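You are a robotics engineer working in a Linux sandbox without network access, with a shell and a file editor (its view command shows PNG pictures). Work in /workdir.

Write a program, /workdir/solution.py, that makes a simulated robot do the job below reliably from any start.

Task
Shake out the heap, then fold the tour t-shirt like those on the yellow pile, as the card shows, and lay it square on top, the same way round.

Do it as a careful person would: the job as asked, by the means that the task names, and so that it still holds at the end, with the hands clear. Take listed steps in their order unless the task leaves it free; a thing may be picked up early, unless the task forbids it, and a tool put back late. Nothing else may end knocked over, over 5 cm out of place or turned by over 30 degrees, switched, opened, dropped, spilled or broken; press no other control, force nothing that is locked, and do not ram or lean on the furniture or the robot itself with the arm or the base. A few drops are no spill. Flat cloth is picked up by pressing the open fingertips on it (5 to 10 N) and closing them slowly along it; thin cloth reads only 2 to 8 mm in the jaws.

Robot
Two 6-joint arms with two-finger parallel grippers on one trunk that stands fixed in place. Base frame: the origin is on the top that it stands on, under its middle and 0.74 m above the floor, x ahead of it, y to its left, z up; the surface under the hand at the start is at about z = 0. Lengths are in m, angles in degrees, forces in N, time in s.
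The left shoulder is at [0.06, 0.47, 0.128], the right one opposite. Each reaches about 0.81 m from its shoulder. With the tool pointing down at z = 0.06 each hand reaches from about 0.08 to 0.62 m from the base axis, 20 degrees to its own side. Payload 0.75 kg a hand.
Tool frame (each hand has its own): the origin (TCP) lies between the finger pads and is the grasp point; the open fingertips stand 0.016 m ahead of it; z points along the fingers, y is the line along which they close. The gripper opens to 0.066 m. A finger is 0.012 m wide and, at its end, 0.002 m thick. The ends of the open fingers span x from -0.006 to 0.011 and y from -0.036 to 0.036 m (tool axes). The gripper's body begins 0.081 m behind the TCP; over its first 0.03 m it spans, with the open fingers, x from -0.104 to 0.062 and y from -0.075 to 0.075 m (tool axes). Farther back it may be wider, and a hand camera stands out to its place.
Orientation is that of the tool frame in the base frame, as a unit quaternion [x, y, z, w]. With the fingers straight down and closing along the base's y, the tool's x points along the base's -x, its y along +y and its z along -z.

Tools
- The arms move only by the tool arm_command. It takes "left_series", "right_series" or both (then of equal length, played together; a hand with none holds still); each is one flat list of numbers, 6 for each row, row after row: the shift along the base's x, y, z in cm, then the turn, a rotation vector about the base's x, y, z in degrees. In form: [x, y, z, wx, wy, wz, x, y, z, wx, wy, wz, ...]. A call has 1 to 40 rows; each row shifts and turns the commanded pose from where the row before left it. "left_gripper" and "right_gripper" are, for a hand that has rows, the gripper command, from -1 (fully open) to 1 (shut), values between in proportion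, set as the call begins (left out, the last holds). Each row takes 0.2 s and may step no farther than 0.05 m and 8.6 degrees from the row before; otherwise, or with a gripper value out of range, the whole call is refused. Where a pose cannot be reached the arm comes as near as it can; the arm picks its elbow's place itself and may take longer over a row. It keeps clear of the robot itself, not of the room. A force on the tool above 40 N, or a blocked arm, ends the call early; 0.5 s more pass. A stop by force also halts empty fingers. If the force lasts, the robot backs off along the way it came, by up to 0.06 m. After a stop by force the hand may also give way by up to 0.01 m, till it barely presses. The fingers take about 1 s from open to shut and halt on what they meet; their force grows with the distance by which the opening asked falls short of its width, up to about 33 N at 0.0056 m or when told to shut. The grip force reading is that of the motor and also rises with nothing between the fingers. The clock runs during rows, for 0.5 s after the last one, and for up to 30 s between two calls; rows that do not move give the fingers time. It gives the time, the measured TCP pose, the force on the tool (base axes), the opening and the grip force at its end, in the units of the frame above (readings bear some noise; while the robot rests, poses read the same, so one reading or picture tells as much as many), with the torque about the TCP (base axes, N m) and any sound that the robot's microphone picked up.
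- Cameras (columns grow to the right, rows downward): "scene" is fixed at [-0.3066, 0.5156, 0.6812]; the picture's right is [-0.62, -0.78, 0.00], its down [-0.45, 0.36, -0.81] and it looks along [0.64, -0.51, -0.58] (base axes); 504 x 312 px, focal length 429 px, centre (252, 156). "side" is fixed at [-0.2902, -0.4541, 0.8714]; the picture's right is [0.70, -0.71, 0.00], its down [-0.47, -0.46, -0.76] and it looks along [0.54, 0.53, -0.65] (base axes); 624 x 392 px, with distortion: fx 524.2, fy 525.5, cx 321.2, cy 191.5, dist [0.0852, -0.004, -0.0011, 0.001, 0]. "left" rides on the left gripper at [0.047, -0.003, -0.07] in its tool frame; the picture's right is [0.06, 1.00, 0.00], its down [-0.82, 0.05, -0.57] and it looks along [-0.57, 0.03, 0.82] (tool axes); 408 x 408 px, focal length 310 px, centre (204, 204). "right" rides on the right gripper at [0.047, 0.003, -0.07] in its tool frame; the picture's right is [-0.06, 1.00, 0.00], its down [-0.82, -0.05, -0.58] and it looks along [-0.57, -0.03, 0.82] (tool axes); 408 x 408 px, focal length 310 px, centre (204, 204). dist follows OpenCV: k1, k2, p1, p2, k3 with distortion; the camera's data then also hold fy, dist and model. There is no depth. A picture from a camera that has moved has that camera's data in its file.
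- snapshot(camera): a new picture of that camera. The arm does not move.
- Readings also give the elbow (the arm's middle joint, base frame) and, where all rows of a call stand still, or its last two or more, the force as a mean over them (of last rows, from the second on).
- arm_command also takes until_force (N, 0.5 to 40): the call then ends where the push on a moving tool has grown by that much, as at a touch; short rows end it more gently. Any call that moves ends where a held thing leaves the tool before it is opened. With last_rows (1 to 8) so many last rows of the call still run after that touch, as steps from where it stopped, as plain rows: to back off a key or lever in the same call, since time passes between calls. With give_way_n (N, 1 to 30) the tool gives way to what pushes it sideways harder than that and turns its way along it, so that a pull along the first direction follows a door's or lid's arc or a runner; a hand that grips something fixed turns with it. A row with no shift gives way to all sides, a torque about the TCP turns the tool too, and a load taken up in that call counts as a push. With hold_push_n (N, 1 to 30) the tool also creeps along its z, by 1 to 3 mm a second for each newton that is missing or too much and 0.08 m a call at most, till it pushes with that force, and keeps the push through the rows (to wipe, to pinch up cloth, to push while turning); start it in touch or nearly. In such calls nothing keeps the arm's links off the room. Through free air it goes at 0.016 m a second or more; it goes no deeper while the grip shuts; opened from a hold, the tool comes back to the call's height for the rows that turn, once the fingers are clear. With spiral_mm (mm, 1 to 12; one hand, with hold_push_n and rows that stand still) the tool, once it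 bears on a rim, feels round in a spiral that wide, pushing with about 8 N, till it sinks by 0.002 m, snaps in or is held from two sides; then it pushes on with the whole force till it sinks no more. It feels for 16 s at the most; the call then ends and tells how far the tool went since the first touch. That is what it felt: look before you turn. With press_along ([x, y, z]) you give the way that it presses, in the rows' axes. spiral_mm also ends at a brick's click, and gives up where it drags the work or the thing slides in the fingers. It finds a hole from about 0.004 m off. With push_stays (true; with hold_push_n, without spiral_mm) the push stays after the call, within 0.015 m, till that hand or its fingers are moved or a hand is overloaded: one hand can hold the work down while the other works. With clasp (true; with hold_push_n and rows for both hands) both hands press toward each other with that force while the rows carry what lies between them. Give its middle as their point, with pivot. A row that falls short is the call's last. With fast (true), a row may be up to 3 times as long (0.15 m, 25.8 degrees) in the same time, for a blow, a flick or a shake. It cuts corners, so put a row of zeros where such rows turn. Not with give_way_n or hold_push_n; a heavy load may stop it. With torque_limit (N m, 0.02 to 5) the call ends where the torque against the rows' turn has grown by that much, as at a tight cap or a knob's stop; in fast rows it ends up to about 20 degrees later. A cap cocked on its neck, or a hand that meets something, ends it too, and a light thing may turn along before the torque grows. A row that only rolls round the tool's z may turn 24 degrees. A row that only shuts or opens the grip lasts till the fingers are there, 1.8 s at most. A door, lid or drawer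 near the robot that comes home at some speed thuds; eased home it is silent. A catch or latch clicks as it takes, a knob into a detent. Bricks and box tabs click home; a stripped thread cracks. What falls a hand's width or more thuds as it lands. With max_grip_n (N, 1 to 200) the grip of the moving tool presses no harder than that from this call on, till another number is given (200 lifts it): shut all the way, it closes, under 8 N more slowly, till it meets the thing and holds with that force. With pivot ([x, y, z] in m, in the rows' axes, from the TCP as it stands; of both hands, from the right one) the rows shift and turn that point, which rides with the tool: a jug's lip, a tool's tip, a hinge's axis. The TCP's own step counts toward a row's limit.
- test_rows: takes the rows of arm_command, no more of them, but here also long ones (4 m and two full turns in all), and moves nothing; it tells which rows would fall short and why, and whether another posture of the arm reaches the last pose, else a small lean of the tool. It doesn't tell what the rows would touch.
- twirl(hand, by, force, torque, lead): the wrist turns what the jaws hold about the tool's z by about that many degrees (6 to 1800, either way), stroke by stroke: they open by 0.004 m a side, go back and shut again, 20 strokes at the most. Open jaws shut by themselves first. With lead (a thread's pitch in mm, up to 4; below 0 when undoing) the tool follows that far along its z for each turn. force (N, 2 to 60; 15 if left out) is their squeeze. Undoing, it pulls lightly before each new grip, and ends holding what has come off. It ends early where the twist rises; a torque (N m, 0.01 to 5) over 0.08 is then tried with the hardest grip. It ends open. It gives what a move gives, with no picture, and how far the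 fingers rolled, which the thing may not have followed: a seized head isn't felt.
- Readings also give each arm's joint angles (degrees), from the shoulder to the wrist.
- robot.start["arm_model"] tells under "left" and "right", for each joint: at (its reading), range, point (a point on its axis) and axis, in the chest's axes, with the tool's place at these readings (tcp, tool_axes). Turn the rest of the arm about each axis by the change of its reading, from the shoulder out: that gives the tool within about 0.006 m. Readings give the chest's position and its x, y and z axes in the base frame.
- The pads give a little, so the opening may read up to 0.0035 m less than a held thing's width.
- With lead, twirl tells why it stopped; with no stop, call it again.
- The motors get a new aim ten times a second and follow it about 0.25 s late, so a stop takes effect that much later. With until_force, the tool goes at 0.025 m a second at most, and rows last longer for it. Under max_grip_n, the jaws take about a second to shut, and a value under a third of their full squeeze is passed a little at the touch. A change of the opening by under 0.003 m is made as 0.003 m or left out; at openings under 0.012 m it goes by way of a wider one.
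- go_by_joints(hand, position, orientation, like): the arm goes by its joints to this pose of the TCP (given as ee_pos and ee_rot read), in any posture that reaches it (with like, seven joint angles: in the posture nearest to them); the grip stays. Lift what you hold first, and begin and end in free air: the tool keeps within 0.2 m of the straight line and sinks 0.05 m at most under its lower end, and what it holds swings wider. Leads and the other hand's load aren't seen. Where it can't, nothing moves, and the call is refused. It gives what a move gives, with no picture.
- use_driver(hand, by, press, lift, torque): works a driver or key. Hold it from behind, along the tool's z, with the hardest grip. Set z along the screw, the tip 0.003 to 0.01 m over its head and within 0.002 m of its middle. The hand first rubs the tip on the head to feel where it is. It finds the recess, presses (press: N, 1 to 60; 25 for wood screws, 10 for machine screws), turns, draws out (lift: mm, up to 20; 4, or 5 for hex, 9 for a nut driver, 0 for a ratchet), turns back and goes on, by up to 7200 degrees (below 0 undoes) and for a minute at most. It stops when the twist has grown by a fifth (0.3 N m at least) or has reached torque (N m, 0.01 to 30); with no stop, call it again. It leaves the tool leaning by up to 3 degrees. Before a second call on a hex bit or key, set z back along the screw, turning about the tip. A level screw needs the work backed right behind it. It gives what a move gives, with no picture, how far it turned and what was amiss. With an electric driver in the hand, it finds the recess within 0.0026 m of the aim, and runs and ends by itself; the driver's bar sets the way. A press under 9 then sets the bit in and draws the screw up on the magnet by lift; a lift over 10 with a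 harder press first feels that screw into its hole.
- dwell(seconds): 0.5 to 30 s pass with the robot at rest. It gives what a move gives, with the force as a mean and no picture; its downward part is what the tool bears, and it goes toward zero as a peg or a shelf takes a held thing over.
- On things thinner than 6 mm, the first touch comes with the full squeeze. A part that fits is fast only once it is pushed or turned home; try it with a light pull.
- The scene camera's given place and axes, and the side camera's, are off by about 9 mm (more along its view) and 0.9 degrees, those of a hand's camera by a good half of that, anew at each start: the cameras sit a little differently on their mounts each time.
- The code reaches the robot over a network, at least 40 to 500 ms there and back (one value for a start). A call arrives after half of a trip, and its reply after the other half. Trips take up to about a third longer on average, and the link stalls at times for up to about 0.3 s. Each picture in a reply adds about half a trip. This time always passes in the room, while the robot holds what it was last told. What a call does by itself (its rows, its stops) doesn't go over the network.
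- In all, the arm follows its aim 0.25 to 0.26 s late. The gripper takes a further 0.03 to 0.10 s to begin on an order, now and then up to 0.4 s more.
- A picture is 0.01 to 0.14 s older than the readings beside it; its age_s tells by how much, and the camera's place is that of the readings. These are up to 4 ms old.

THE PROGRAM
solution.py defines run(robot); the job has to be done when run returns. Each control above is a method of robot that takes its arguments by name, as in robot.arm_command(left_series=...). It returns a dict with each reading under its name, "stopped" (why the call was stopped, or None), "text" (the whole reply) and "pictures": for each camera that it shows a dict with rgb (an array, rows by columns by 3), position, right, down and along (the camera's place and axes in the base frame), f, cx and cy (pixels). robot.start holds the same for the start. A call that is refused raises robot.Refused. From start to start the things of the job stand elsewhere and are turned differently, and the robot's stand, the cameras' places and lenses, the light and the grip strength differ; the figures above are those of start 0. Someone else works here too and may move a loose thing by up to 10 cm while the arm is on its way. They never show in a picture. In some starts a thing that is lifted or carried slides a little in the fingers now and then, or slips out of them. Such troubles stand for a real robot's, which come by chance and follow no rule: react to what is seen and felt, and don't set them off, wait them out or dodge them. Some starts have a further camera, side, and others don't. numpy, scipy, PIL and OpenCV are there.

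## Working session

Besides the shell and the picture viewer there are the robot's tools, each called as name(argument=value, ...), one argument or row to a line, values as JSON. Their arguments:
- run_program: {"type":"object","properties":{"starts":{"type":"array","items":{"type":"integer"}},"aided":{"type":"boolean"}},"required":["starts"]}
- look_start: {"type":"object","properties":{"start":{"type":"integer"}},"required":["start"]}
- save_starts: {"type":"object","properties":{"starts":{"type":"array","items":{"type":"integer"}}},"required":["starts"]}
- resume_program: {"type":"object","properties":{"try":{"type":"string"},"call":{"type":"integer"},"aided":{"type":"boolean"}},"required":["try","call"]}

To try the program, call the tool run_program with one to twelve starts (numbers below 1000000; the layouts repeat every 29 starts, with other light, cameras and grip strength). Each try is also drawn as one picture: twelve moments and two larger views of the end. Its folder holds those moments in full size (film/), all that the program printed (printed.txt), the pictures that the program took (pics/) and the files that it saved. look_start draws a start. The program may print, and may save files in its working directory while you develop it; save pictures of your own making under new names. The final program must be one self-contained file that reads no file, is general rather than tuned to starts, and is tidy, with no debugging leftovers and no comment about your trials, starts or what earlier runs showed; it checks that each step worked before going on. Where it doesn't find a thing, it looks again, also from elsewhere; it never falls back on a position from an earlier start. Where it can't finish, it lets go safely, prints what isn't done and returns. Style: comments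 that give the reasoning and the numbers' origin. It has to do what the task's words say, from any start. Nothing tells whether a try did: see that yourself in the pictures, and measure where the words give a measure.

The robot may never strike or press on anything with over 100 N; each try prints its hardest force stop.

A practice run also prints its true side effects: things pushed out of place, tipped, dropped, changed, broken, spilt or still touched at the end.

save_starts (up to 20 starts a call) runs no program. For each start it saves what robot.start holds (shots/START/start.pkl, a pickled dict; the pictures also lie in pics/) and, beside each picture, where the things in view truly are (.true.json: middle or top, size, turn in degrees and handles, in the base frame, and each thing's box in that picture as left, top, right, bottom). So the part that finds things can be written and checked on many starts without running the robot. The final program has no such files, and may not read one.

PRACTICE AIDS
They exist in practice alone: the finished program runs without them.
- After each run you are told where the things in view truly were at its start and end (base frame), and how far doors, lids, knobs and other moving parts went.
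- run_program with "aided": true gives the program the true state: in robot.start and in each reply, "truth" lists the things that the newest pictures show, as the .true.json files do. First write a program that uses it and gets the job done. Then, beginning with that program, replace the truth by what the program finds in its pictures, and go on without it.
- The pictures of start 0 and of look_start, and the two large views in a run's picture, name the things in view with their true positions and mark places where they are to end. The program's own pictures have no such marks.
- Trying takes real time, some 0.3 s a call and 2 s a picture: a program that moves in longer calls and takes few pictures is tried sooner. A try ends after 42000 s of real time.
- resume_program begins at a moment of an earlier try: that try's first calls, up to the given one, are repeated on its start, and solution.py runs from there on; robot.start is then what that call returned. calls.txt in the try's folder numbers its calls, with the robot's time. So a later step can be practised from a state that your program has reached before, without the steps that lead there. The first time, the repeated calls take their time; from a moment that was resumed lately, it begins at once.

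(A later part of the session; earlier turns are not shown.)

```bash
cd /workdir; cat src/10_kin.py src/20_cam.py
```

```text
import itertools

import cv2
import numpy as np
from scipy.spatial import cKDTree
from scipy.spatial.transform import Rotation

HANDS = ("left", "right")
OTHER = {"left": "right", "right": "left"}
UP = np.array([0.0, 0.0, 1.0])


class Trouble(Exception):
    """A step did not have the effect that it should have had."""


class Missed(Trouble):
    """A pinch did not take what it was meant to; the shirt still lies as it lay."""


def retried(step, choices=range(3)):
    """Run a step with one choice after the other, as long as its pinch misses."""
    for choice in choices[:-1]:
        try:
            return step(choice)
        except Missed:
            continue
    return step(choices[-1])


# ---------------------------------------------------------------- geometry

def rx(deg):
    c, s = np.cos(np.radians(deg)), np.sin(np.radians(deg))
    return np.array([[1, 0, 0], [0, c, -s], [0, s, c]])


def ry(deg):
    c, s = np.cos(np.radians(deg)), np.sin(np.radians(deg))
    return np.array([[c, 0, s], [0, 1, 0], [-s, 0, c]])


def rz(deg):
    c, s = np.cos(np.radians(deg)), np.sin(np.radians(deg))
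    return np.array([[c, -s, 0], [s, c, 0], [0, 0, 1]])


def turn(vector):
    """Rotation matrix of a rotation vector in degrees."""
    return cv2.Rodrigues(np.radians(np.asarray(vector, float)))[0]


def turn_vector(matrix):
    return Rotation.from_matrix(matrix).as_rotvec(degrees=True)


def unit(v):
    v = np.asarray(v, float)
    return v / np.maximum(np.linalg.norm(v, axis=-1, keepdims=True), 1e-12)


def length(v):
    return np.linalg.norm(v, axis=-1)


def heading(v):
    return np.degrees(np.arctan2(v[1], v[0]))


def toward(deg):
    return rz(deg)[:2, 0]


def wrap(deg):
    return (deg + 180) % 360 - 180


def at(xy, z):
    return np.array([xy[0], xy[1], z], float)


# -------------------------------------------------------------- kinematics
# Link lengths, the upper arm's crank angle and the joint ranges are those of
# robot.start["arm_model"], less its third joint, which is locked. The elbow
# alone has less room than given there: it folds to 153 degrees.

SHOULDER = {"left": np.array([0.06, 0.47, 0.128]), "right": np.array([0.06, -0.47, 0.128])}
UPPER_ARM, FOREARM, HAND, CRANK = 0.3059, 0.300, 0.1997, 11.25
JOINT_LOW = np.array([-175.0, -104, 2, -175, -105, -175])
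JOINT_HIGH = np.array([175.0, 70, 153, 175, 126, 175])
FLANGE = np.array([[0.0, 0, 1], [0, 1, 0], [-1, 0, 0]])
TIP = 0.016          # the fingertips stand this far ahead of the TCP
FULL_OPENING = 0.066


def links(hand, q):
    """Elbow, wrist, TCP and tool axes at the joint angles q (right-handed on both arms)."""
    fore = rz(q[0]) @ ry(q[1] + q[2] - 90)
    elbow = SHOULDER[hand] + rz(q[0]) @ ry(q[1] + CRANK)[:, 2] * UPPER_ARM
    wrist = elbow + fore[:, 0] * FOREARM
    axes = fore @ rx(q[3]) @ ry(q[4]) @ rx(q[5]) @ FLANGE
    return elbow, wrist, wrist + axes[:, 2] * HAND, axes


def joints(hand, pos, axes):
    """Joint angles for a pose, elbow up and wrist bent forward; beyond reach, the arm is straight."""
    w = pos - axes[:, 2] * HAND - SHOULDER[hand]
    d = np.clip(length(w), 0.05, UPPER_ARM + FOREARM - 1e-6)
    raised = np.arccos((UPPER_ARM**2 + d * d - FOREARM**2) / (2 * UPPER_ARM * d))
    shoulder = np.degrees(np.arctan2(length(w[:2]), w[2]) - raised) - CRANK
    elbow = np.degrees(np.arccos((d * d - UPPER_ARM**2 - FOREARM**2) / (2 * UPPER_ARM * FOREARM))) + CRANK
    m = (rz(heading(w)) @ ry(shoulder + elbow - 90)).T @ axes @ FLANGE.T
    wrist = [np.arctan2(m[1, 0], -m[2, 0]), np.arccos(np.clip(m[0, 0], -1, 1)), np.arctan2(m[0, 1], m[0, 2])]
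    return np.array([heading(w), shoulder, elbow, *np.degrees(wrist)])


# A pose is [x, y, z, out, side, roll]: the TCP, how far the fingers lean from straight down
# (away from the shoulder, and to the left of that) and their roll; at roll 0 they close across
# the arm's own upright plane. Straight lines between such poses never wind the wrist up.

DOWN = ry(90) @ FLANGE
WRIST_REACH = UPPER_ARM + FOREARM - 0.018     # a quite straight elbow follows badly
WRIST_NEAR = 0.216      # with the elbow folded to 3 degrees from its stop


def place(point, out=0.0, side=0.0, roll=0.0):
    return np.r_[point, out, side, roll].astype(float)


def bearing(hand, point):
    return heading(np.asarray(point)[:2] - SHOULDER[hand][:2])


def axes_of(hand, pose):
    return rz(bearing(hand, pose)) @ turn((pose[4], -pose[3], 0)) @ DOWN @ rz(pose[5])


def pose_of(hand, pos, axes):
    local = rz(-bearing(hand, pos)) @ axes
    lean = unit(np.cross(-UP, local[:, 2])) * np.degrees(np.arccos(np.clip(-local[2, 2], -1, 1)))
    return place(pos, -lean[1], lean[0], heading((DOWN.T @ turn(-lean) @ local)[:, 0]))


def beyond(hand, pose, count=6):
    """How far a pose is out of reach in metres; a degree past the range of the first joints counts 1 mm."""
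    axes = axes_of(hand, pose)
    q = joints(hand, pose[:3], axes)
    past = np.maximum(JOINT_LOW + 3 - q, q - JOINT_HIGH + 3)[:count].max()
    return max(length(pose[:3] - axes[:, 2] * HAND - SHOULDER[hand]) - WRIST_REACH, past / 1000, 0)


def cramped(hand, pose):
    """Whether the fingers point out so far that the wrist is too near the shoulder, or nearly straight."""
    axes, outward = axes_of(hand, pose), pose[:3] - SHOULDER[hand]
    wrist, q = outward - axes[:, 2] * HAND, joints(hand, pose[:3], axes)
    return length(wrist) < WRIST_NEAR or wrist[:2] @ unit(outward[:2]) < 0.055 or q[4] * np.cos(np.radians(q[3])) < 18


def eased(hand, pose):
    """The pose, leaning as much out or in as its place calls for, rolled within range, or else drawn in."""
    pose = np.array(pose, float)
    while beyond(hand, pose, 5) > 0 and not cramped(hand, pose):
        pose[3] += 1
    while cramped(hand, pose) and pose[3] > -50:
        pose[3] -= 1
    rolled = pose[5] + wrap(joints(hand, pose[:3], axes_of(hand, pose))[5] - pose[5])
    pose[5] += np.clip(rolled, -170, 170) - rolled
    for _ in range(25):
        if beyond(hand, pose, 5) == 0:
            break
        pose[:3] -= 0.004 * unit(pose[:3] - axes_of(hand, pose)[:, 2] * HAND - SHOULDER[hand])
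    return pose
# ----------------------------------------------------------------- cameras

# The hand cameras' nominal place and axes (right, down, along) in the tool frame.
MOUNT = {hand: (np.array([0.047, -0.003 * s, -0.070]), rz(-3.46 * s) @ ry(-35.07) @ rz(90))
         for hand, s in (("left", 1), ("right", -1))}

# Maps of the table top: rows run toward -x, columns toward -y, over all that the hands reach.
CELL = 0.002
MAP_CORNER = np.array([0.76, 0.70])
MAP_SHAPE = (440, 640)


def map_xy(cells):
    """Table coordinates of map cells given as (column, row)."""
    return MAP_CORNER - CELL * np.asarray(cells, float)[..., ::-1]


def map_cell(xy):
    return ((MAP_CORNER - np.asarray(xy, float)[..., :2]) / CELL)[..., ::-1]


class Picture:
    """A picture without lens distortion, with the pose of its camera as given and as corrected."""

    def __init__(self, name, data, opening=FULL_OPENING):
        self.name, self.opening = name, opening
        # Pixel centres lie at whole numbers here, so the given centre moves by half a pixel.
        self.lens = np.array([[data["f"], 0, data["cx"] - 0.5],
                              [0, data.get("fy", data["f"]), data["cy"] - 0.5], [0, 0, 1]])
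        self.rgb = np.ascontiguousarray(data["rgb"], dtype=np.uint8)
        if data.get("dist") is not None:
            self.rgb = cv2.undistort(self.rgb, self.lens, np.asarray(data["dist"], float))
        u, _, vt = np.linalg.svd(np.column_stack([data["right"], data["down"], data["along"]]))
        self.given = np.asarray(data["position"], float), u @ vt
        self.pos, self.axes = self.given

    def project(self, points):
        p = (np.asarray(points) - self.pos) @ self.axes @ self.lens.T
        return p[..., :2] / np.maximum(p[..., 2:], 1e-4)

    def rays(self, pixels):
        p = (np.asarray(pixels, float) - self.lens[:2, 2]) / np.diag(self.lens)[:2]
        return p @ self.axes[:, :2].T + self.axes[:, 2]

    def on_plane(self, pixels, point=(0, 0, 0), normal=UP):
        d = self.rays(pixels)
        return self.pos + d * ((point - self.pos) @ normal / (d @ normal))[..., None]

    def onto(self, image, origin, column_step, row_step, shape):
        """The image as it falls on a plane in the room; nothing from behind the camera."""
        h = self.lens @ self.axes.T @ np.column_stack([column_step, row_step, origin - self.pos])
        out = cv2.warpPerspective(image, h, shape[::-1], flags=cv2.INTER_LINEAR | cv2.WARP_INVERSE_MAP)
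        out[h[2, 0] * np.arange(shape[1]) + h[2, 1] * np.arange(shape[0])[:, None] + h[2, 2] < 0.02] = 0
        return out

    def on_map(self, image, z=0.0):
        return self.onto(image, at(MAP_CORNER, z), (0, -CELL, 0), (-CELL, 0, 0), MAP_SHAPE)


def blur(image, sigma):
    return cv2.GaussianBlur(np.asarray(image, np.float32), (0, 0), sigma)


def disc(radius):
    return cv2.getStructuringElement(cv2.MORPH_ELLIPSE, (2 * radius + 1, 2 * radius + 1))


def grow(mask, radius):
    return cv2.dilate(mask.astype(np.uint8), disc(radius)) > 0


def shrink(mask, radius):
    return cv2.erode(mask.astype(np.uint8), disc(radius)) > 0


def grain(picture):
    """The wood's grain as a map of even contrast, and where bare wood is seen."""
    top = picture.on_map(picture.rgb).astype(np.float32) + 1
    soft = blur(top, 1)
    saturation = 1 - soft[..., 2] / soft[..., 0]
    # Robot, card and floor are grey; of the rest, the wood is the least saturated large part.
    wood = (saturation > 0.25) & (soft[..., 0] > 50)
    if wood.any():
        wood &= abs(saturation - np.percentile(saturation[wood], 35)) < 0.1
    wood = shrink(wood, 3).astype(np.float32)
    shade = np.log(top[..., 1] + top[..., 2] + top[..., 0]) * wood
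    band = (blur(shade, 0.9) / (blur(wood, 0.9) + 1e-3) - blur(shade, 4) / (blur(wood, 4) + 1e-3)) * wood
    return band / np.sqrt(cv2.blur(band * band, (27, 27)) + 1e-5), wood


def grain_matches(first, second, search, most=40, half=24):
    """Table points in two grain maps that show the same patch of wood, search cells apart at most."""
    shared = cv2.blur(first[1] * second[1], (2 * half, 2 * half))
    edge = half + search
    spots = np.argwhere(shared[edge:-edge:half, edge:-edge:half] > 0.75) * half + edge
    found = []
    for r, c in spots[np.linspace(0, len(spots) - 1, min(most, len(spots))).astype(int)]:
        score = cv2.matchTemplate(second[0][r - edge:r + edge, c - edge:c + edge],
                                  first[0][r - half:r + half, c - half:c + half], cv2.TM_CCOEFF_NORMED)
        i, j = np.unravel_index(score.argmax(), score.shape)
        if score[i, j] > 0.5 and 0 < min(i, j) and max(i, j) < 2 * search:
            peak = [0.5 * (s[0] - s[2]) / (s[0] - 2 * s[1] + s[2] - 1e-9)
                    for s in (score[i, j - 1:j + 2], score[i - 1:i + 2, j])]
            found.append([at(map_xy((c, r)), 0), at(map_xy(np.array([c + j, r + i]) - search + peak), 0)])
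    return np.array(found).reshape(-1, 2, 3)


def table_point_slopes(picture, pixels):
    """Table points under pixels, and their change with the camera's shift (m) and turn (degrees)."""
    points = picture.on_plane(pixels)
    arm = points - picture.pos
    moved = np.concatenate([np.broadcast_to(np.eye(3), (len(arm), 3, 3)),
                            np.radians(np.cross(np.eye(3), arm[:, None]))], axis=1)
    slopes = moved[..., :2] - moved[..., 2:] * (arm[:, None, :2] / arm[:, None, 2:])
    return points[:, :2], slopes.transpose(0, 2, 1)


def fingertip_pixels(pictures):
    """For each open finger, the innermost column and the topmost row of its dark outline."""
    red = np.median([p.rgb[..., 0] for p in pictures], axis=0).astype(np.float32)
    # Open fingers come in from both sides at mid height and leave the middle free.
    level = (np.median(red[100:180, 140:270]) + np.median(red[190:230, np.r_[15:45, 363:393]])) / 2
    parts = cv2.connectedComponents((cv2.resize(red, None, fx=4, fy=4) < level).astype(np.uint8))[1]
    found = []
    for sign, column in ((1, 30), (-1, 378)):
        v, u = (np.array(np.nonzero(parts == parts[4 * 205, 4 * column])) + 0.5) / 4 - 0.5
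        found += [sign * np.sort(sign * u)[-20:].mean(), np.sort(v)[:20].mean()]
    return np.array(found)


class Calibration:
    """What is off in the arms' readings and the cameras' mounts, found from the wood's grain.

    All cameras see the same table top, so all their maps of it have to agree. The
    unknowns of an arm are its joints' zeros, a shift of the whole arm and its
    camera's mount; those of a fixed camera are its shift and turn. Their spreads (degrees
    and metres) follow the tolerances in the robot's description.
    """
    ARM_SPREAD = np.r_[0.4, 0.25, 0.25, 2.5, 1.5, 1.5, [0.0015] * 3, [0.005] * 3, [0.4] * 3]
    FIXED_SPREAD = np.r_[[0.007] * 3, [0.7] * 3]
    PLAY = np.r_[[0.0005] * 3, [0.1] * 3]     # what is left over in any one hand picture

    def __init__(self, names):
        self.errors = {n: np.zeros(len(self.ARM_SPREAD) if n in HANDS else 6) for n in names}

    def true_tool(self, hand, pos, axes, e=None):
        """Where the tool truly is when it reads pos and axes."""
        e = self.errors[hand] if e is None else e
        q = joints(hand, pos, axes)
        true_pos, true_axes = links(hand, q + e[:6])[2:]
        return pos + true_pos - links(hand, q)[2] + e[6:9], true_axes

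    def reading_for(self, hand, pos, axes):
        """What the tool has to read in order to be truly at pos and axes."""
        read_pos, read_axes = pos, axes
        for _ in range(2):
            got_pos, got_axes = self.true_tool(hand, read_pos, read_axes)
            read_pos, read_axes = read_pos + pos - got_pos, axes @ got_axes.T @ read_axes
        return read_pos, read_axes

    def mount(self, hand, e=None):
        e = self.errors[hand] if e is None else e
        return MOUNT[hand][0] + e[9:12], turn(e[12:]) @ MOUNT[hand][1]

    def camera(self, picture, e=None):
        e = self.errors[picture.name] if e is None else e
        pos, axes = picture.given
        if picture.name not in HANDS:
            return pos + e[:3], turn(e[3:]) @ axes
        tool = axes @ MOUNT[picture.name][1].T
        pos, tool = self.true_tool(picture.name, pos - tool @ MOUNT[picture.name][0], tool, e)
        offset, axes = self.mount(picture.name, e)
        return pos + tool @ offset, tool @ axes

    def correct(self, picture):
        picture.pos, picture.axes = self.camera(picture)
        return picture

    def tip_pixels(self, picture, e):
        """What fingertip_pixels should give: the two corners of each finger's 12 mm wide end."""
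        offset, axes = self.mount(picture.name, e)
        corners = np.array([[x, y * FULL_OPENING / 2, TIP] for y in (-1, 1) for x in (-0.004, 0.008)])
        p = (corners - offset) @ axes @ picture.lens.T
        return p[[0, 1, 2, 3], [0, 1, 0, 1]] / p[:, 2]

    def fit(self, pictures):
        """Adjust all unknowns to the pictures; returns the number of matches and their median miss."""
        tips = {h: fingertip_pixels([p for p in pictures if p.name == h]) for h in HANDS}
        play = np.zeros((len(pictures), 6))
        # 6 degrees seen from 0.4 m are 21 cells; once roughly fitted, a short search is safer.
        for search in (22, 6):
            maps = [grain(p) for p in pictures]
            pairs = []
            for i, first in enumerate(pictures):
                for j, second in enumerate(pictures[:i]):
                    m = grain_matches(maps[i], maps[j], search)
                    if len(m) > 2:
                        pairs.append((i, first.project(m[:, 0]), j, second.project(m[:, 1])))
            if not pairs:
                return 0, np.inf
            for tolerance in np.geomspace(search * CELL / 2, 0.001, 5):
                misses = self.improve(pictures, pairs, tips, play, tolerance)
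        return len(misses), float(np.median(misses))

    def improve(self, pictures, pairs, tips, play, tolerance):
        """One Gauss-Newton step, in which matches that miss by more than the tolerance count little."""
        names, n = list(self.errors), 6 * len(pictures)
        ends = n + np.cumsum([len(self.errors[k]) for k in names])
        part = {k: slice(end - len(self.errors[k]), end) for k, end in zip(names, ends)}
        spread = np.concatenate([self.PLAY * (1 if p.name in HANDS else 0.01) for p in pictures]
                                + [self.ARM_SPREAD if k in HANDS else self.FIXED_SPREAD for k in names])
        chain = np.eye(n, len(spread)) * spread    # camera poses by unknowns, in units of their spread
        for i, p in enumerate(pictures):
            pos, axes = self.camera(p)
            moved = [self.camera(p, self.errors[p.name] + d) for d in np.diag(0.1 * spread[part[p.name]])]
            chain[6 * i:6 * i + 6, part[p.name]] = 10 * np.hstack(
                [[m[0] - pos for m in moved], turn_vector([m[1] @ axes.T for m in moved])]).T
        normal, pull, misses = np.zeros((n, n)), np.zeros(n), []
        for i, first, j, second in pairs:
            (a, da), (b, db) = table_point_slopes(pictures[i], first), table_point_slopes(pictures[j], second)
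            misses += list(length(a - b))
            weight = 1 / np.hypot(tolerance, length(a - b))
            slopes = (np.concatenate([da, -db], axis=2) * weight[:, None, None]).reshape(-1, 12)
            index = np.r_[6 * i:6 * i + 6, 6 * j:6 * j + 6]
            normal[np.ix_(index, index)] += slopes.T @ slopes
            pull[index] += slopes.T @ ((a - b) * weight[:, None]).ravel()
        state = np.concatenate([play.ravel()] + [self.errors[k] for k in names]) / spread
        normal, pull = chain.T @ normal @ chain + np.eye(len(state)), chain.T @ pull + state
        for hand in HANDS:
            p, e = next(p for p in pictures if p.name == hand), self.errors[hand]
            now = self.tip_pixels(p, e)
            slopes = 10 * np.array([self.tip_pixels(p, e + d) - now for d in np.diag(0.1 * self.ARM_SPREAD)]).T
            if abs(now - tips[hand]).max() < 60:    # farther off than any mount: not the fingers
                normal[part[hand], part[hand]] += slopes.T @ slopes / 4
                pull[part[hand]] += slopes.T @ (now - tips[hand]) / 4
        state = (state - np.linalg.solve(normal, pull)) * spread
        play[:] = state[:n].reshape(-1, 6)
        self.errors = {k: state[part[k]] for k in names}
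        for p, rest in zip(pictures, play):
            pos, axes = self.camera(p)
            p.pos, p.axes = pos + rest[:3], turn(rest[3:]) @ axes
        return misses
```

```bash
cd /workdir; cat src/30_arms.py
```

```text
# -------------------------------------------------------------------- room

class Room:
    """What the arms have to keep clear of: card, pile, table, the cameras' post and each other."""
    MARGIN = 0.012
    # Balls (x, y, z, radius in tool axes) that fill the gripper's extents as described.
    GRIPPER = np.array([[0, -0.053, -0.098, 0.022], [0, 0.053, -0.098, 0.022], [0.037, 0, -0.1, 0.025],
                        [-0.078, 0, -0.103, 0.027], [-0.04, 0, -0.108, 0.03], [0, 0, -0.115, 0.037],
                        [0, 0, -0.16, 0.037], [0, -0.035, -0.045, 0.016], [0, 0.035, -0.045, 0.016]])
    POST, POST_FOOT, ARM_FOOT = 0.025, 0.05, 0.095      # radii
    # Small steps of a pose that count alike: leaning is preferred to leaving the place.
    STEPS = np.diag([0.0005, 0.0005, 0, 1, 1, 0])[[0, 1, 3, 4]]

    def __init__(self, solid=((9.0, 9.0, 0.0),)):
        self.solid = cKDTree(solid)

    def balls(self, hand, pose):
        axes = axes_of(hand, pose)
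        elbow, wrist = links(hand, joints(hand, pose[:3], axes))[:2]
        return (np.vstack([pose[:3] + self.GRIPPER[:, :3] @ axes.T, np.linspace(wrist, elbow, 10)]),
                np.r_[self.GRIPPER[:, 3], np.full(10, 0.035)])

    def gap(self, poses):
        """The least clearance of one or both arms; the fingertips themselves may touch."""
        balls = {h: self.balls(h, p) for h, p in poses.items()}
        gaps = []
        for hand, (points, radii) in balls.items():
            post = length(points[:, :2]) - np.where(points[:, 2] < 0.08, self.POST_FOOT, self.POST)
            foot = np.where(points[:, 2] < 0.19, length(points[:, :2] - SHOULDER[hand][:2]) - self.ARM_FOOT, 1)
            gaps.append((np.min([post, foot, points[:, 2], self.solid.query(points)[0]], axis=0) - radii).min())
        return min(*gaps, self.between(*balls.values()))

    @staticmethod
    def between(first, second=None):
        return (length(first[0][:, None] - second[0]) - first[1][:, None] - second[1]).min() if second else np.inf

    def cleared(self, poses, movable):
        """The poses, with those of the movable hands leaned and shifted till they are in reach and clear."""
        poses = {h: eased(h, p) if h in movable else p for h, p in poses.items()}
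        for _ in range(12):
            gap = self.gap(poses)
            if gap > self.MARGIN - 0.002:
                break
            gains = np.array([[self.gap({**poses, h: eased(h, poses[h] + s)}) - gap for s in self.STEPS]
                              for h in movable])
            if not gains.any():
                break
            steps = gains * min((self.MARGIN - gap) / (gains**2).sum(), 8 / abs(gains).max())
            poses.update({h: eased(h, poses[h] + s @ self.STEPS) for h, s in zip(movable, steps)})
        return poses


# -------------------------------------------------------------------- arms

ROW = 0.2                           # seconds
PLAIN_ROW, FAST_ROW = (0.049, 8.4), (0.147, 25.0)     # a little under the limits of a row
BRISK, CALM, GENTLE = 0.45, 0.24, 0.12    # speeds in m/s


class Arms:
    """Both arms, with the poses that they were last sent to, all in true (calibrated) terms."""

    def __init__(self, robot):
        self.robot, self.reply = robot, robot.start
        self.calibration = Calibration(set(robot.start["pictures"]) | set(HANDS))
        self.room = Room()
        self.opening = {h: robot.start[h + "_width"] for h in HANDS}
        self.aim, self.pose = {}, {}
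        self.take_readings()

    def take_readings(self):
        """After a stop the robot aims at where its hands are, and so must the next rows."""
        self.aim = {h: (np.array(self.reply[h + "_ee_pos"], float),
                        Rotation.from_quat(self.reply[h + "_ee_rot"]).as_matrix()) for h in HANDS}
        self.update_poses()

    def update_poses(self):
        self.pose = {h: pose_of(h, *self.calibration.true_tool(h, *self.aim[h])) for h in HANDS}

    def width(self, hand):
        return self.reply[hand + "_width"]

    def sag(self, hand):
        """How far a hand hangs under its aim: up to 2.5 cm when its arm is stretched out."""
        return self.aim[hand][0][2] - self.reply[hand + "_ee_pos"][2]

    def holds(self, hand):
        """Empty shut jaws read 0, and cloth in them 2 mm or more."""
        return self.opening[hand] == 0 and self.width(hand) > 0.0007

    def move(self):
        return Move(self)

    def play(self, paths, openings):
        """Run one row for each pose of the paths; returns why the robot stopped, if it did."""
        moving = [h for h in HANDS if h in openings or np.ptp(paths[h], axis=0).any()]
        aims = {h: [self.aim[h]] + [self.calibration.reading_for(h, p[:3], axes_of(h, p)) for p in paths[h][1:]]
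                for h in moving or HANDS}
        rows = np.array([[np.r_[b[0] - a[0], turn_vector(b[1] @ a[1].T)] for a, b in zip(aim, aim[1:])]
                         for aim in aims.values()])
        steps = np.stack([length(rows[..., :3]), length(rows[..., 3:])], axis=-1).max(axis=0)
        options = {"fast": True} if (steps > PLAIN_ROW).any() else {}
        parts = np.maximum(np.ceil((steps / FAST_ROW).max(axis=1)), 1).astype(int)
        rows = np.repeat(rows / parts[:, None], parts, axis=1) * [100, 100, 100, 1, 1, 1]
        options.update({h + "_gripper": 1 - 2 * w / FULL_OPENING for h, w in openings.items()})
        self.opening.update(openings)
        text = ""
        for first in range(0, rows.shape[1], 40):
            series = {h + "_series": r[first:first + 40].ravel().round(4).tolist() for h, r in zip(aims, rows)}
            self.reply = self.robot.arm_command(**series, **options)
            text += self.reply["text"]
            if self.reply["stopped"]:
                self.take_readings()
                return self.reply["stopped"]
        for hand in aims:
            self.aim[hand], self.pose[hand] = aims[hand][-1], paths[hand][-1]
            if hand + " hand out of reach" in text:
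                self.anchor(hand)
        return None

    def anchor(self, hand):
        """A row that falls short shifts all that follow it; a move by joints sets the aim right again."""
        pos, axes = self.aim[hand]
        try:
            self.reply = self.robot.go_by_joints(
                hand=hand, position=pos.tolist(), orientation=Rotation.from_matrix(axes).as_quat().tolist(),
                like=list(self.reply[hand + "_joint angles"]))
        except self.robot.Refused:
            self.take_readings()


class Move:
    """Legs of a movement of both hands, gathered so that they run without a halt between them."""

    def __init__(self, arms):
        self.arms = arms
        self.paths = {h: [arms.pose[h]] for h in HANDS}
        self.last = dict(arms.pose)

    def to(self, goals, speed=BRISK, rows=None):
        """A straight leg to a pose, or to a point with the fingers as they are, for each hand named."""
        room, named = self.arms.room, list(goals)
        self.last.update({h: np.r_[g, self.last[h][len(g):]] for h, g in goals.items()})
        first = {h: path[-1] for h, path in self.paths.items()}
        final = room.cleared({**first, **{h: self.last[h] for h in named}}, named)
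        steps = {h: final[h] - first[h] for h in HANDS}
        if rows is None:
            rows = max(int(np.ceil(max(length(s[:3]) / (speed * ROW), length(s[3:]) / 21, 0.1)))
                       for s in steps.values())
        for k in range(1, rows + 1):
            poses = room.cleared({h: first[h] + steps[h] * k / rows for h in HANDS}, named)
            for hand in HANDS:
                self.paths[hand].append(poses[hand])
        return self

    def straight(self, goals, rows):
        """A leg to poses that are known to be in reach and clear, which are kept to exactly."""
        for hand, path in self.paths.items():
            path += list(np.linspace(path[-1], goals.get(hand, path[-1]), rows + 1)[1:])
        self.last.update(goals)
        return self

    def by(self, shift, hands=HANDS, speed=BRISK, rows=None):
        return self.to({h: self.last[h][:3] + shift for h in hands}, speed, rows)

    def wait(self, seconds):
        for path in self.paths.values():
            path += [path[-1]] * round(seconds / ROW)
        return self

    def run(self, openings=None):
        return self.arms.play(self.paths, openings or {})


def fingertips(axes, opening):
    """The corners of both fingers' ends, from the TCP."""
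    return np.array([[x, y * opening / 2, TIP] for x in (-0.004, 0.008) for y in (-1, 1)]) @ axes.T


def touching(hand, point, axes, opening):
    """The pose with the middle between the fingertips over a point and the lowest of them at its height."""
    tips = fingertips(axes, opening)
    return pose_of(hand, point - at(tips.mean(axis=0), tips[:, 2].min()), axes)


def raised(pose, height):
    return pose + [0, 0, height, 0, 0, 0]


def viewing(hand, point, target, roll):
    """The pose at point, near the roll given, that shows the target just clear of the fingertips."""
    offset, camera = MOUNT[hand]
    axes = axes_of(hand, place(point, roll=roll))
    for _ in range(3):
        sight = unit(target - point - axes @ offset)
        axes = turn(np.degrees(np.cross(axes @ camera @ unit((0, -0.2, 1)), sight))) @ axes
    pose = pose_of(hand, point, axes)
    pose[5] = roll
    return pose
```

```bash
cd /workdir; cat src/40_see.py src/50_table.py
```

```text
# ------------------------------------------------------------------ seeing

GRID = map_xy(np.indices(MAP_SHAPE)[::-1].transpose(1, 2, 0))     # table coordinates of all map cells
NORMAL_WEIGHT = 0.015     # when outlines are compared, 10 degrees between them count as 2.6 mm


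def yellowness(rgb):
    """Log of green over blue, which shade leaves alone: grey 0, wood near 0.4, the shirts over 0.7."""
    soft = blur(rgb, 0.7) + 6
    return np.log(soft[..., 1] / soft[..., 2])


def polygon(corners):
    mask = np.zeros(MAP_SHAPE, np.uint8)
    cv2.fillPoly(mask, [np.round(map_cell(corners) * 16).astype(np.int32)], 1, shift=4)
    return mask > 0


def patches(mask):
    """The connected parts of a mask with their holes filled, largest first."""
    outlines = cv2.findContours(mask.astype(np.uint8), cv2.RETR_EXTERNAL, cv2.CHAIN_APPROX_NONE)[0]
    return [cv2.drawContours(np.zeros(mask.shape, np.uint8), [c], 0, 1, -1) > 0
            for c in sorted(outlines, key=cv2.contourArea, reverse=True)[:6] if cv2.contourArea(c) > 12]


def area(mask):
    return mask.sum() * CELL**2


def distance_to(mask):
    return cv2.distanceTransform((~mask).astype(np.uint8), cv2.DIST_L2, 5) * CELL


def sample(image, xy):
    """A map's values at table points."""
    cells = np.clip(np.round(map_cell(xy)).astype(int), 0, np.subtract(MAP_SHAPE[::-1], 1))
    return image[cells[..., 1], cells[..., 0]]


class Eyes:
    """Takes pictures and tells cloth from wood in them."""

    def __init__(self, arms):
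        self.arms = arms
        self.fixed = [n for n in arms.robot.start["pictures"] if n not in HANDS]
        self.wood = {}

    def snap(self, *names):
        shots = [Picture(n, self.arms.robot.snapshot(camera=n)["pictures"][n]) for n in names]
        return [self.arms.calibration.correct(p) for p in shots]

    def learn_wood(self, pictures):
        """Each camera has its own colour cast: take the commonest tint within the arms' reach."""
        near = length(GRID - (0.3, 0.0)) < 0.33
        for name in {p.name for p in pictures}:
            tints = np.concatenate([p.on_map(yellowness(p.rgb))[near] for p in pictures if p.name == name])
            counts, edges = np.histogram(tints, np.arange(0.24, 0.6, 0.02))
            self.wood[name] = edges[counts.argmax()] + 0.01

    def excess(self, picture):
        return yellowness(picture.rgb) - self.wood[picture.name]

    def top(self, pictures, z=0.003):
        return Top([(p, self.excess(p)) for p in pictures], z)

    def prints(self, picture, z):
        """Pixels of the round prints in a picture: holes in the yellow that are 8 cm across."""
        outlines, nesting = cv2.findContours((self.excess(picture) > 0.1).astype(np.uint8),
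                                             cv2.RETR_CCOMP, cv2.CHAIN_APPROX_NONE)
        found = []
        for k, outline in enumerate(outlines):
            if nesting[0, k, 3] >= 0 and len(outline) > 30:
                rim = picture.on_plane(outline[:, 0], UP * z)[:, :2].astype(np.float32)
                centre, radius = cv2.minEnclosingCircle(rim)
                if 0.03 < radius < 0.055 and cv2.contourArea(rim) > 0.65 * np.pi * radius**2:
                    moments = cv2.moments(rim)
                    found.append(picture.project(at((moments["m10"], moments["m01"]), 0) / moments["m00"] + UP * z))
        return found


class Top:
    """The table from above, put together from pictures as if all in them lay at the height z."""

    def __init__(self, views, z):
        total, tint = np.full(MAP_SHAPE, 1e-6, np.float32), np.zeros(MAP_SHAPE, np.float32)
        self.rgb = np.zeros(MAP_SHAPE + (3,), np.float32)
        self.bare = np.zeros(MAP_SHAPE, bool)
        for picture, excess in views:
            # Robot, card and print are greyer than wood; their blurred rims would pass for wood.
            clear = picture.on_map(shrink(excess > -0.11, 3).astype(np.float32), z) > 0.99
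            here = picture.on_map(excess, z)
            self.bare |= clear & (here < 0.1)
            # The steepest view counts by far the most, as it shifts raised cloth the least.
            weight = clear * np.exp(-5 * length(GRID - picture.pos[:2]) / picture.pos[2]).astype(np.float32)
            total += weight
            tint += weight * here
            self.rgb += weight[..., None] * picture.on_map(picture.rgb, z)
        self.seen = total > 2e-6
        self.rgb /= total[..., None]
        self.bare = grow(shrink(self.bare, 1), 1)
        self.yellow = (tint / total > 0.19) & ~self.bare     # halfway between wood and cloth

    def cloth_at(self, xy):
        for mask in patches(self.yellow):
            if sample(mask, xy):
                return Patch(mask, self)
        raise Trouble("no cloth is seen round the print")


class Patch:
    """A piece of cloth seen from above: its mask, and its outline with the outward normals."""

    def __init__(self, mask, top):
        self.mask, self.top = mask, top
        found = cv2.findContours(mask.astype(np.uint8), cv2.RETR_EXTERNAL, cv2.CHAIN_APPROX_NONE)[0]
        cells = max(found, key=len)[:, 0]
        self.outline = map_xy(cells)
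        normals = unit(sample(np.dstack(np.gradient(blur(mask, 2))), self.outline))
        # Where something hides the cloth, the mask's outline is not the cloth's edge.
        true = sample(grow(top.bare, 3), self.outline)
        self.edge, self.normals = (self.outline + normals * CELL / 2)[true], normals[true]
        self.points = GRID[mask]
        self.centre = self.points.mean(axis=0)
        self.search = cKDTree(np.c_[self.edge, NORMAL_WEIGHT * self.normals])

    def tip_toward(self, direction, near=None, within=np.inf):
        """The point that sticks out farthest in a direction, of those near a place."""
        points = self.outline if near is None else self.outline[length(self.outline - near) < within]
        return points[np.argmax(points @ direction)] if len(points) else None

    def farthest_from(self, xy):
        return self.outline[np.argmax(length(self.outline - xy))]

    def nearest_to(self, xy):
        return self.outline[np.argmin(length(self.outline - xy))]

    def outward_at(self, tip):
        """The heading in which a corner points."""
        near = length(self.points - tip)
        return heading(tip - self.points[near < near.min() + 0.05].mean(axis=0))

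    def squareness(self, tip):
        """1 for a square corner, less for a bunched or a blunt one; its rounded tip makes 90 degrees look like 98."""
        ring = np.array([toward(a) for a in range(0, 360, 4)])
        angles = np.array([4 * sample(self.mask, tip + r * ring).sum() for r in (0.025, 0.05)])
        return (np.minimum(angles, 98) / np.maximum(angles, 98)).min()


class Lie:
    """How a flat thing lies: its origin and the heading of its v axis; u runs to the right of v."""

    def __init__(self, origin, way):
        self.origin, self.way = np.asarray(origin, float), way
        self.axes = rz(way - 90)[:2, :2]

    def place(self, uv):
        return self.origin + np.asarray(uv) @ self.axes.T

    def local(self, xy):
        return (np.asarray(xy) - self.origin) @ self.axes


class Outline:
    """Points of a flat thing's edge with their outward normals, in its own axes."""

    def __init__(self, points, normals):
        self.points, self.normals = np.array(points), np.array(normals)

    def misses(self, lie, patch):
        """For each point of the outline, how far the nearest edge point is, and which it is."""
        return patch.search.query(np.c_[lie.place(self.points), NORMAL_WEIGHT * self.normals @ lie.axes.T])

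    def agreement(self, lie, patch):
        """For each point of the outline, from 0 to 1 how well the patch's edge follows it."""
        return np.exp(-(self.misses(lie, patch)[0] / 0.008)**2)

    def refined(self, lie, patch, tolerances=(0.02, 0.014, 0.01, 0.01, 0.008, 0.008)):
        """The lie, moved step by step onto the parts of the edge that are near."""
        for tolerance in tolerances:
            miss, nearest = self.misses(lie, patch)
            weight = np.exp(-(miss / tolerance)**2)
            slopes = np.c_[self.normals, (self.points[:, ::-1] * (-1, 1) * self.normals).sum(axis=1)]
            off = ((lie.local(patch.edge[nearest]) - self.points) * self.normals).sum(axis=1)
            step = np.linalg.solve(slopes.T * weight @ slopes + np.diag([1, 1, 0.02]), slopes.T * weight @ off)
            lie = Lie(lie.place(step[:2]), lie.way + np.degrees(step[2]))
        return lie


class Shape(Outline):
    """A symmetric outline, given by the corners of its right half from the bottom up."""
    SPACING = 0.005

    def __init__(self, half):
        self.corners = np.vstack([half, np.array(half)[::-1] * (-1, 1)])
        points, normals, telling = [], [], []
        for a, b in zip(self.corners, np.roll(self.corners, -1, axis=0)):
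            n = max(round(length(b - a) / self.SPACING), 1)
            points += [a + (b - a) * (k + 0.5) / n for k in range(n)]
            normals += [unit((b - a)[::-1] * (1, -1))] * n
            telling += [min(np.sqrt(20 / n), 1)] * n      # any fold could pass for a long straight side
        super().__init__(points, normals)
        self.telling = np.array(telling)

    def matched(self, lie, patch, weights=1.0):
        """The length of outline that the patch's edge follows."""
        return (weights * self.agreement(lie, patch)).sum() * self.SPACING

    def likeness(self, lie, patch):
        """What speaks for a lie, less what speaks against it: a part folded over stays inside the outline."""
        outside = distance_to(polygon(lie.place(self.corners)))[patch.mask]
        return self.matched(lie, patch, self.telling) - 15 * area(outside > 0.012) - 1.5 * outside.max()

    def fitted(self, patch, ways):
        """The lie, of about these headings, that matches most of the edge.

        Each edge point votes for where the shape's middle would be if it were
        a point of the shape with the same normal.
        """
        middle, found = self.points.mean(axis=0), []
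        points, normals = patch.edge[::3], patch.normals[::3]
        bins = np.arange(-0.24, 0.241, 0.008)
        for way in ways:
            axes = Lie((0, 0), way).axes
            i, j = np.nonzero(normals @ axes @ self.normals.T > 0.97)
            votes = points[i] - (self.points[j] - middle) @ axes.T - patch.centre
            counts = blur(np.histogram2d(*votes.T, bins=(bins, bins), weights=self.telling[j])[0], 0.7)
            peak = bins[list(np.unravel_index(counts.argmax(), counts.shape))] + 0.004
            found.append((counts.max(), Lie(patch.centre + peak - axes @ middle, way)))
        best = [self.refined(lie, patch) for _, lie in sorted(found, key=lambda f: -f[0])[:30]]
        return max(best, key=lambda lie: self.likeness(lie, patch))


class Oblong:
    """A folded shirt seen from above, measured along its own middle line; its origin is its lower end."""

    def __init__(self, patch, way):
        self.patch, self.lie = patch, Lie(patch.centre, way)
        for _ in range(3):
            u, v = self.lie.local(patch.points).T
            low, high = np.percentile(v, (0.3, 99.7))
            self.length = high - low + CELL
            # The ends are left out: the corners of hem and shoulders are rounded or slant.
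            self.stations = np.linspace(0.1, 0.9, 9) * (self.length - 0.04) + 0.02
            sides = np.array([np.percentile(u[abs(v - low - s) < 0.008], (0, 100)) for s in self.stations])
            slope, middle = np.polyfit(self.stations, sides.mean(axis=1), 1)
            self.lie = Lie(self.lie.place((middle, low - CELL / 2)), self.lie.way - np.degrees(np.arctan(slope)))
        self.widths = sides[:, 1] - sides[:, 0] + CELL

    def ends_at(self, across):
        """Where the cloth begins and ends along a line that lies so far from the middle line."""
        u, v = self.lie.local(self.patch.points).T
        near = abs(u - across)
        return np.percentile(v[near < near.min() + 0.008], (0, 100)) + (-CELL / 2, CELL / 2)
# ---------------------------------------------------------- shirt and table

# The flat shirt in metres, as measured from above: u across from the middle, v up from the hem.
HEM, SLEEVE, SEAM = np.array([0.168, 0.0]), np.array([0.271, 0.365]), np.array([0.165, 0.437])
SHIRT_LENGTH = 0.472
COLLAR = [(0.063, SHIRT_LENGTH), (0.025, 0.459)]
SHIRT = Shape([HEM, (0.168, 0.285), (0.218, 0.272), SLEEVE, SEAM, *COLLAR])
PRINT = np.array([0.0, 0.318])


class Pile:
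    """The folded shirts: how the top one lies (v toward its collar), its size and its height."""

    def __init__(self, eyes, pictures):
        self.label = self.find_label(eyes, pictures)
        if self.label is None:
            raise Trouble("the pile's print is not seen")
        self.height = self.label[2]
        patch = eyes.top(pictures, self.height).cloth_at(self.label)
        centre, sides, angle = cv2.minAreaRect(patch.outline.astype(np.float32))
        # The print sits toward the fold, away from the collar.
        quarter = max(range(4), key=lambda k: toward(angle + 90 * k) @ (centre - self.label[:2]))
        self.length, self.width = sides[quarter % 2], sides[1 - quarter % 2]
        # The corners are rounded, so the sides lie some 3 mm inside the rectangle round them.
        u, v = self.width / 2 - 0.004, self.length / 2 - 0.003
        self.lie = Shape([(u, -v), (u, v)]).refined(Lie(centre, angle + 90 * quarter), patch)

    @staticmethod
    def find_label(eyes, pictures):
        """The point, 1.5 to 12 cm above the table, at which most sight lines to a print meet, or None."""
        lines = [(p.pos, unit(p.rays(pixel))) for p in pictures for pixel in eyes.prints(p, 0.04)]
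        origins, rays = np.reshape(lines, (-1, 2, 3)).transpose(1, 0, 2)
        across = np.eye(3) - rays[:, :, None] * rays[:, None]

        def meeting(used):
            return np.linalg.solve(across[used].sum(axis=0), np.einsum("kij,kj->i", across[used], origins[used]))

        points = [meeting([i, j]) for i in range(len(rays)) for j in range(i) if rays[i] @ rays[j] < 0.98]
        groups = [length(np.einsum("kij,kj->ki", across, p - origins)) < 0.005 for p in points if 0.015 < p[2] < 0.12]
        return meeting(max(groups, key=sum)) if max(map(sum, groups), default=0) > 1 else None

    def mask(self, margin):
        return polygon(self.lie.place(np.array([[1, 1], [1, -1], [-1, -1], [-1, 1]])
                                      * (self.width / 2 + margin, self.length / 2 + margin)))


class Table:
    """Where the table is free, and the place on it at which the shirt can lie flat."""

    def __init__(self, pile, top):
        self.pile, self.top = pile, top
        free = top.seen.copy()
        for mask in patches(top.yellow):
            free |= mask
        free = shrink(grow(free, 6), 4) & ~pile.mask(0.006)
        self.space = distance_to(~free) - distance_to(free)
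        # What hides the wood beyond the work area is the card, which leans back by 20 degrees.
        card = ~free & ~pile.mask(0.02) & (GRID[..., 0] > 0.4) & (abs(GRID[..., 1]) < 0.4)
        foot = GRID[::4, ::4][card[::4, ::4]]
        self.room = Room([at(p + (0.34 * z, 0), z) for z in np.arange(0, 0.28, 0.018) for p in foot]
                         + [at(p, pile.height) for p in GRID[::4, ::4][pile.mask(0)[::4, ::4]]])
        self.layout = self.find_layout()

    def find_layout(self):
        """The hem goes toward the right arm, which has to reach its corners, the sleeves to the left arm."""
        origins = np.mgrid[0.16:0.36:0.005, -0.12:0.1:0.005].reshape(2, -1).T
        found = []
        for way in range(74, 107, 4):
            points = origins[:, None] + Lie((0, 0), way).place(SHIRT.points[::2])
            spare = sample(self.space, points).min(axis=1)
            worth = np.minimum(spare, 0.025) + 0.2 * np.minimum(spare, 0.05) - 0.1 * origins[:, 1] - abs(way - 92) / 3000
            found.append((worth.max(), Lie(origins[worth.argmax()], way)))
        return max(found, key=lambda f: f[0])[1]
```

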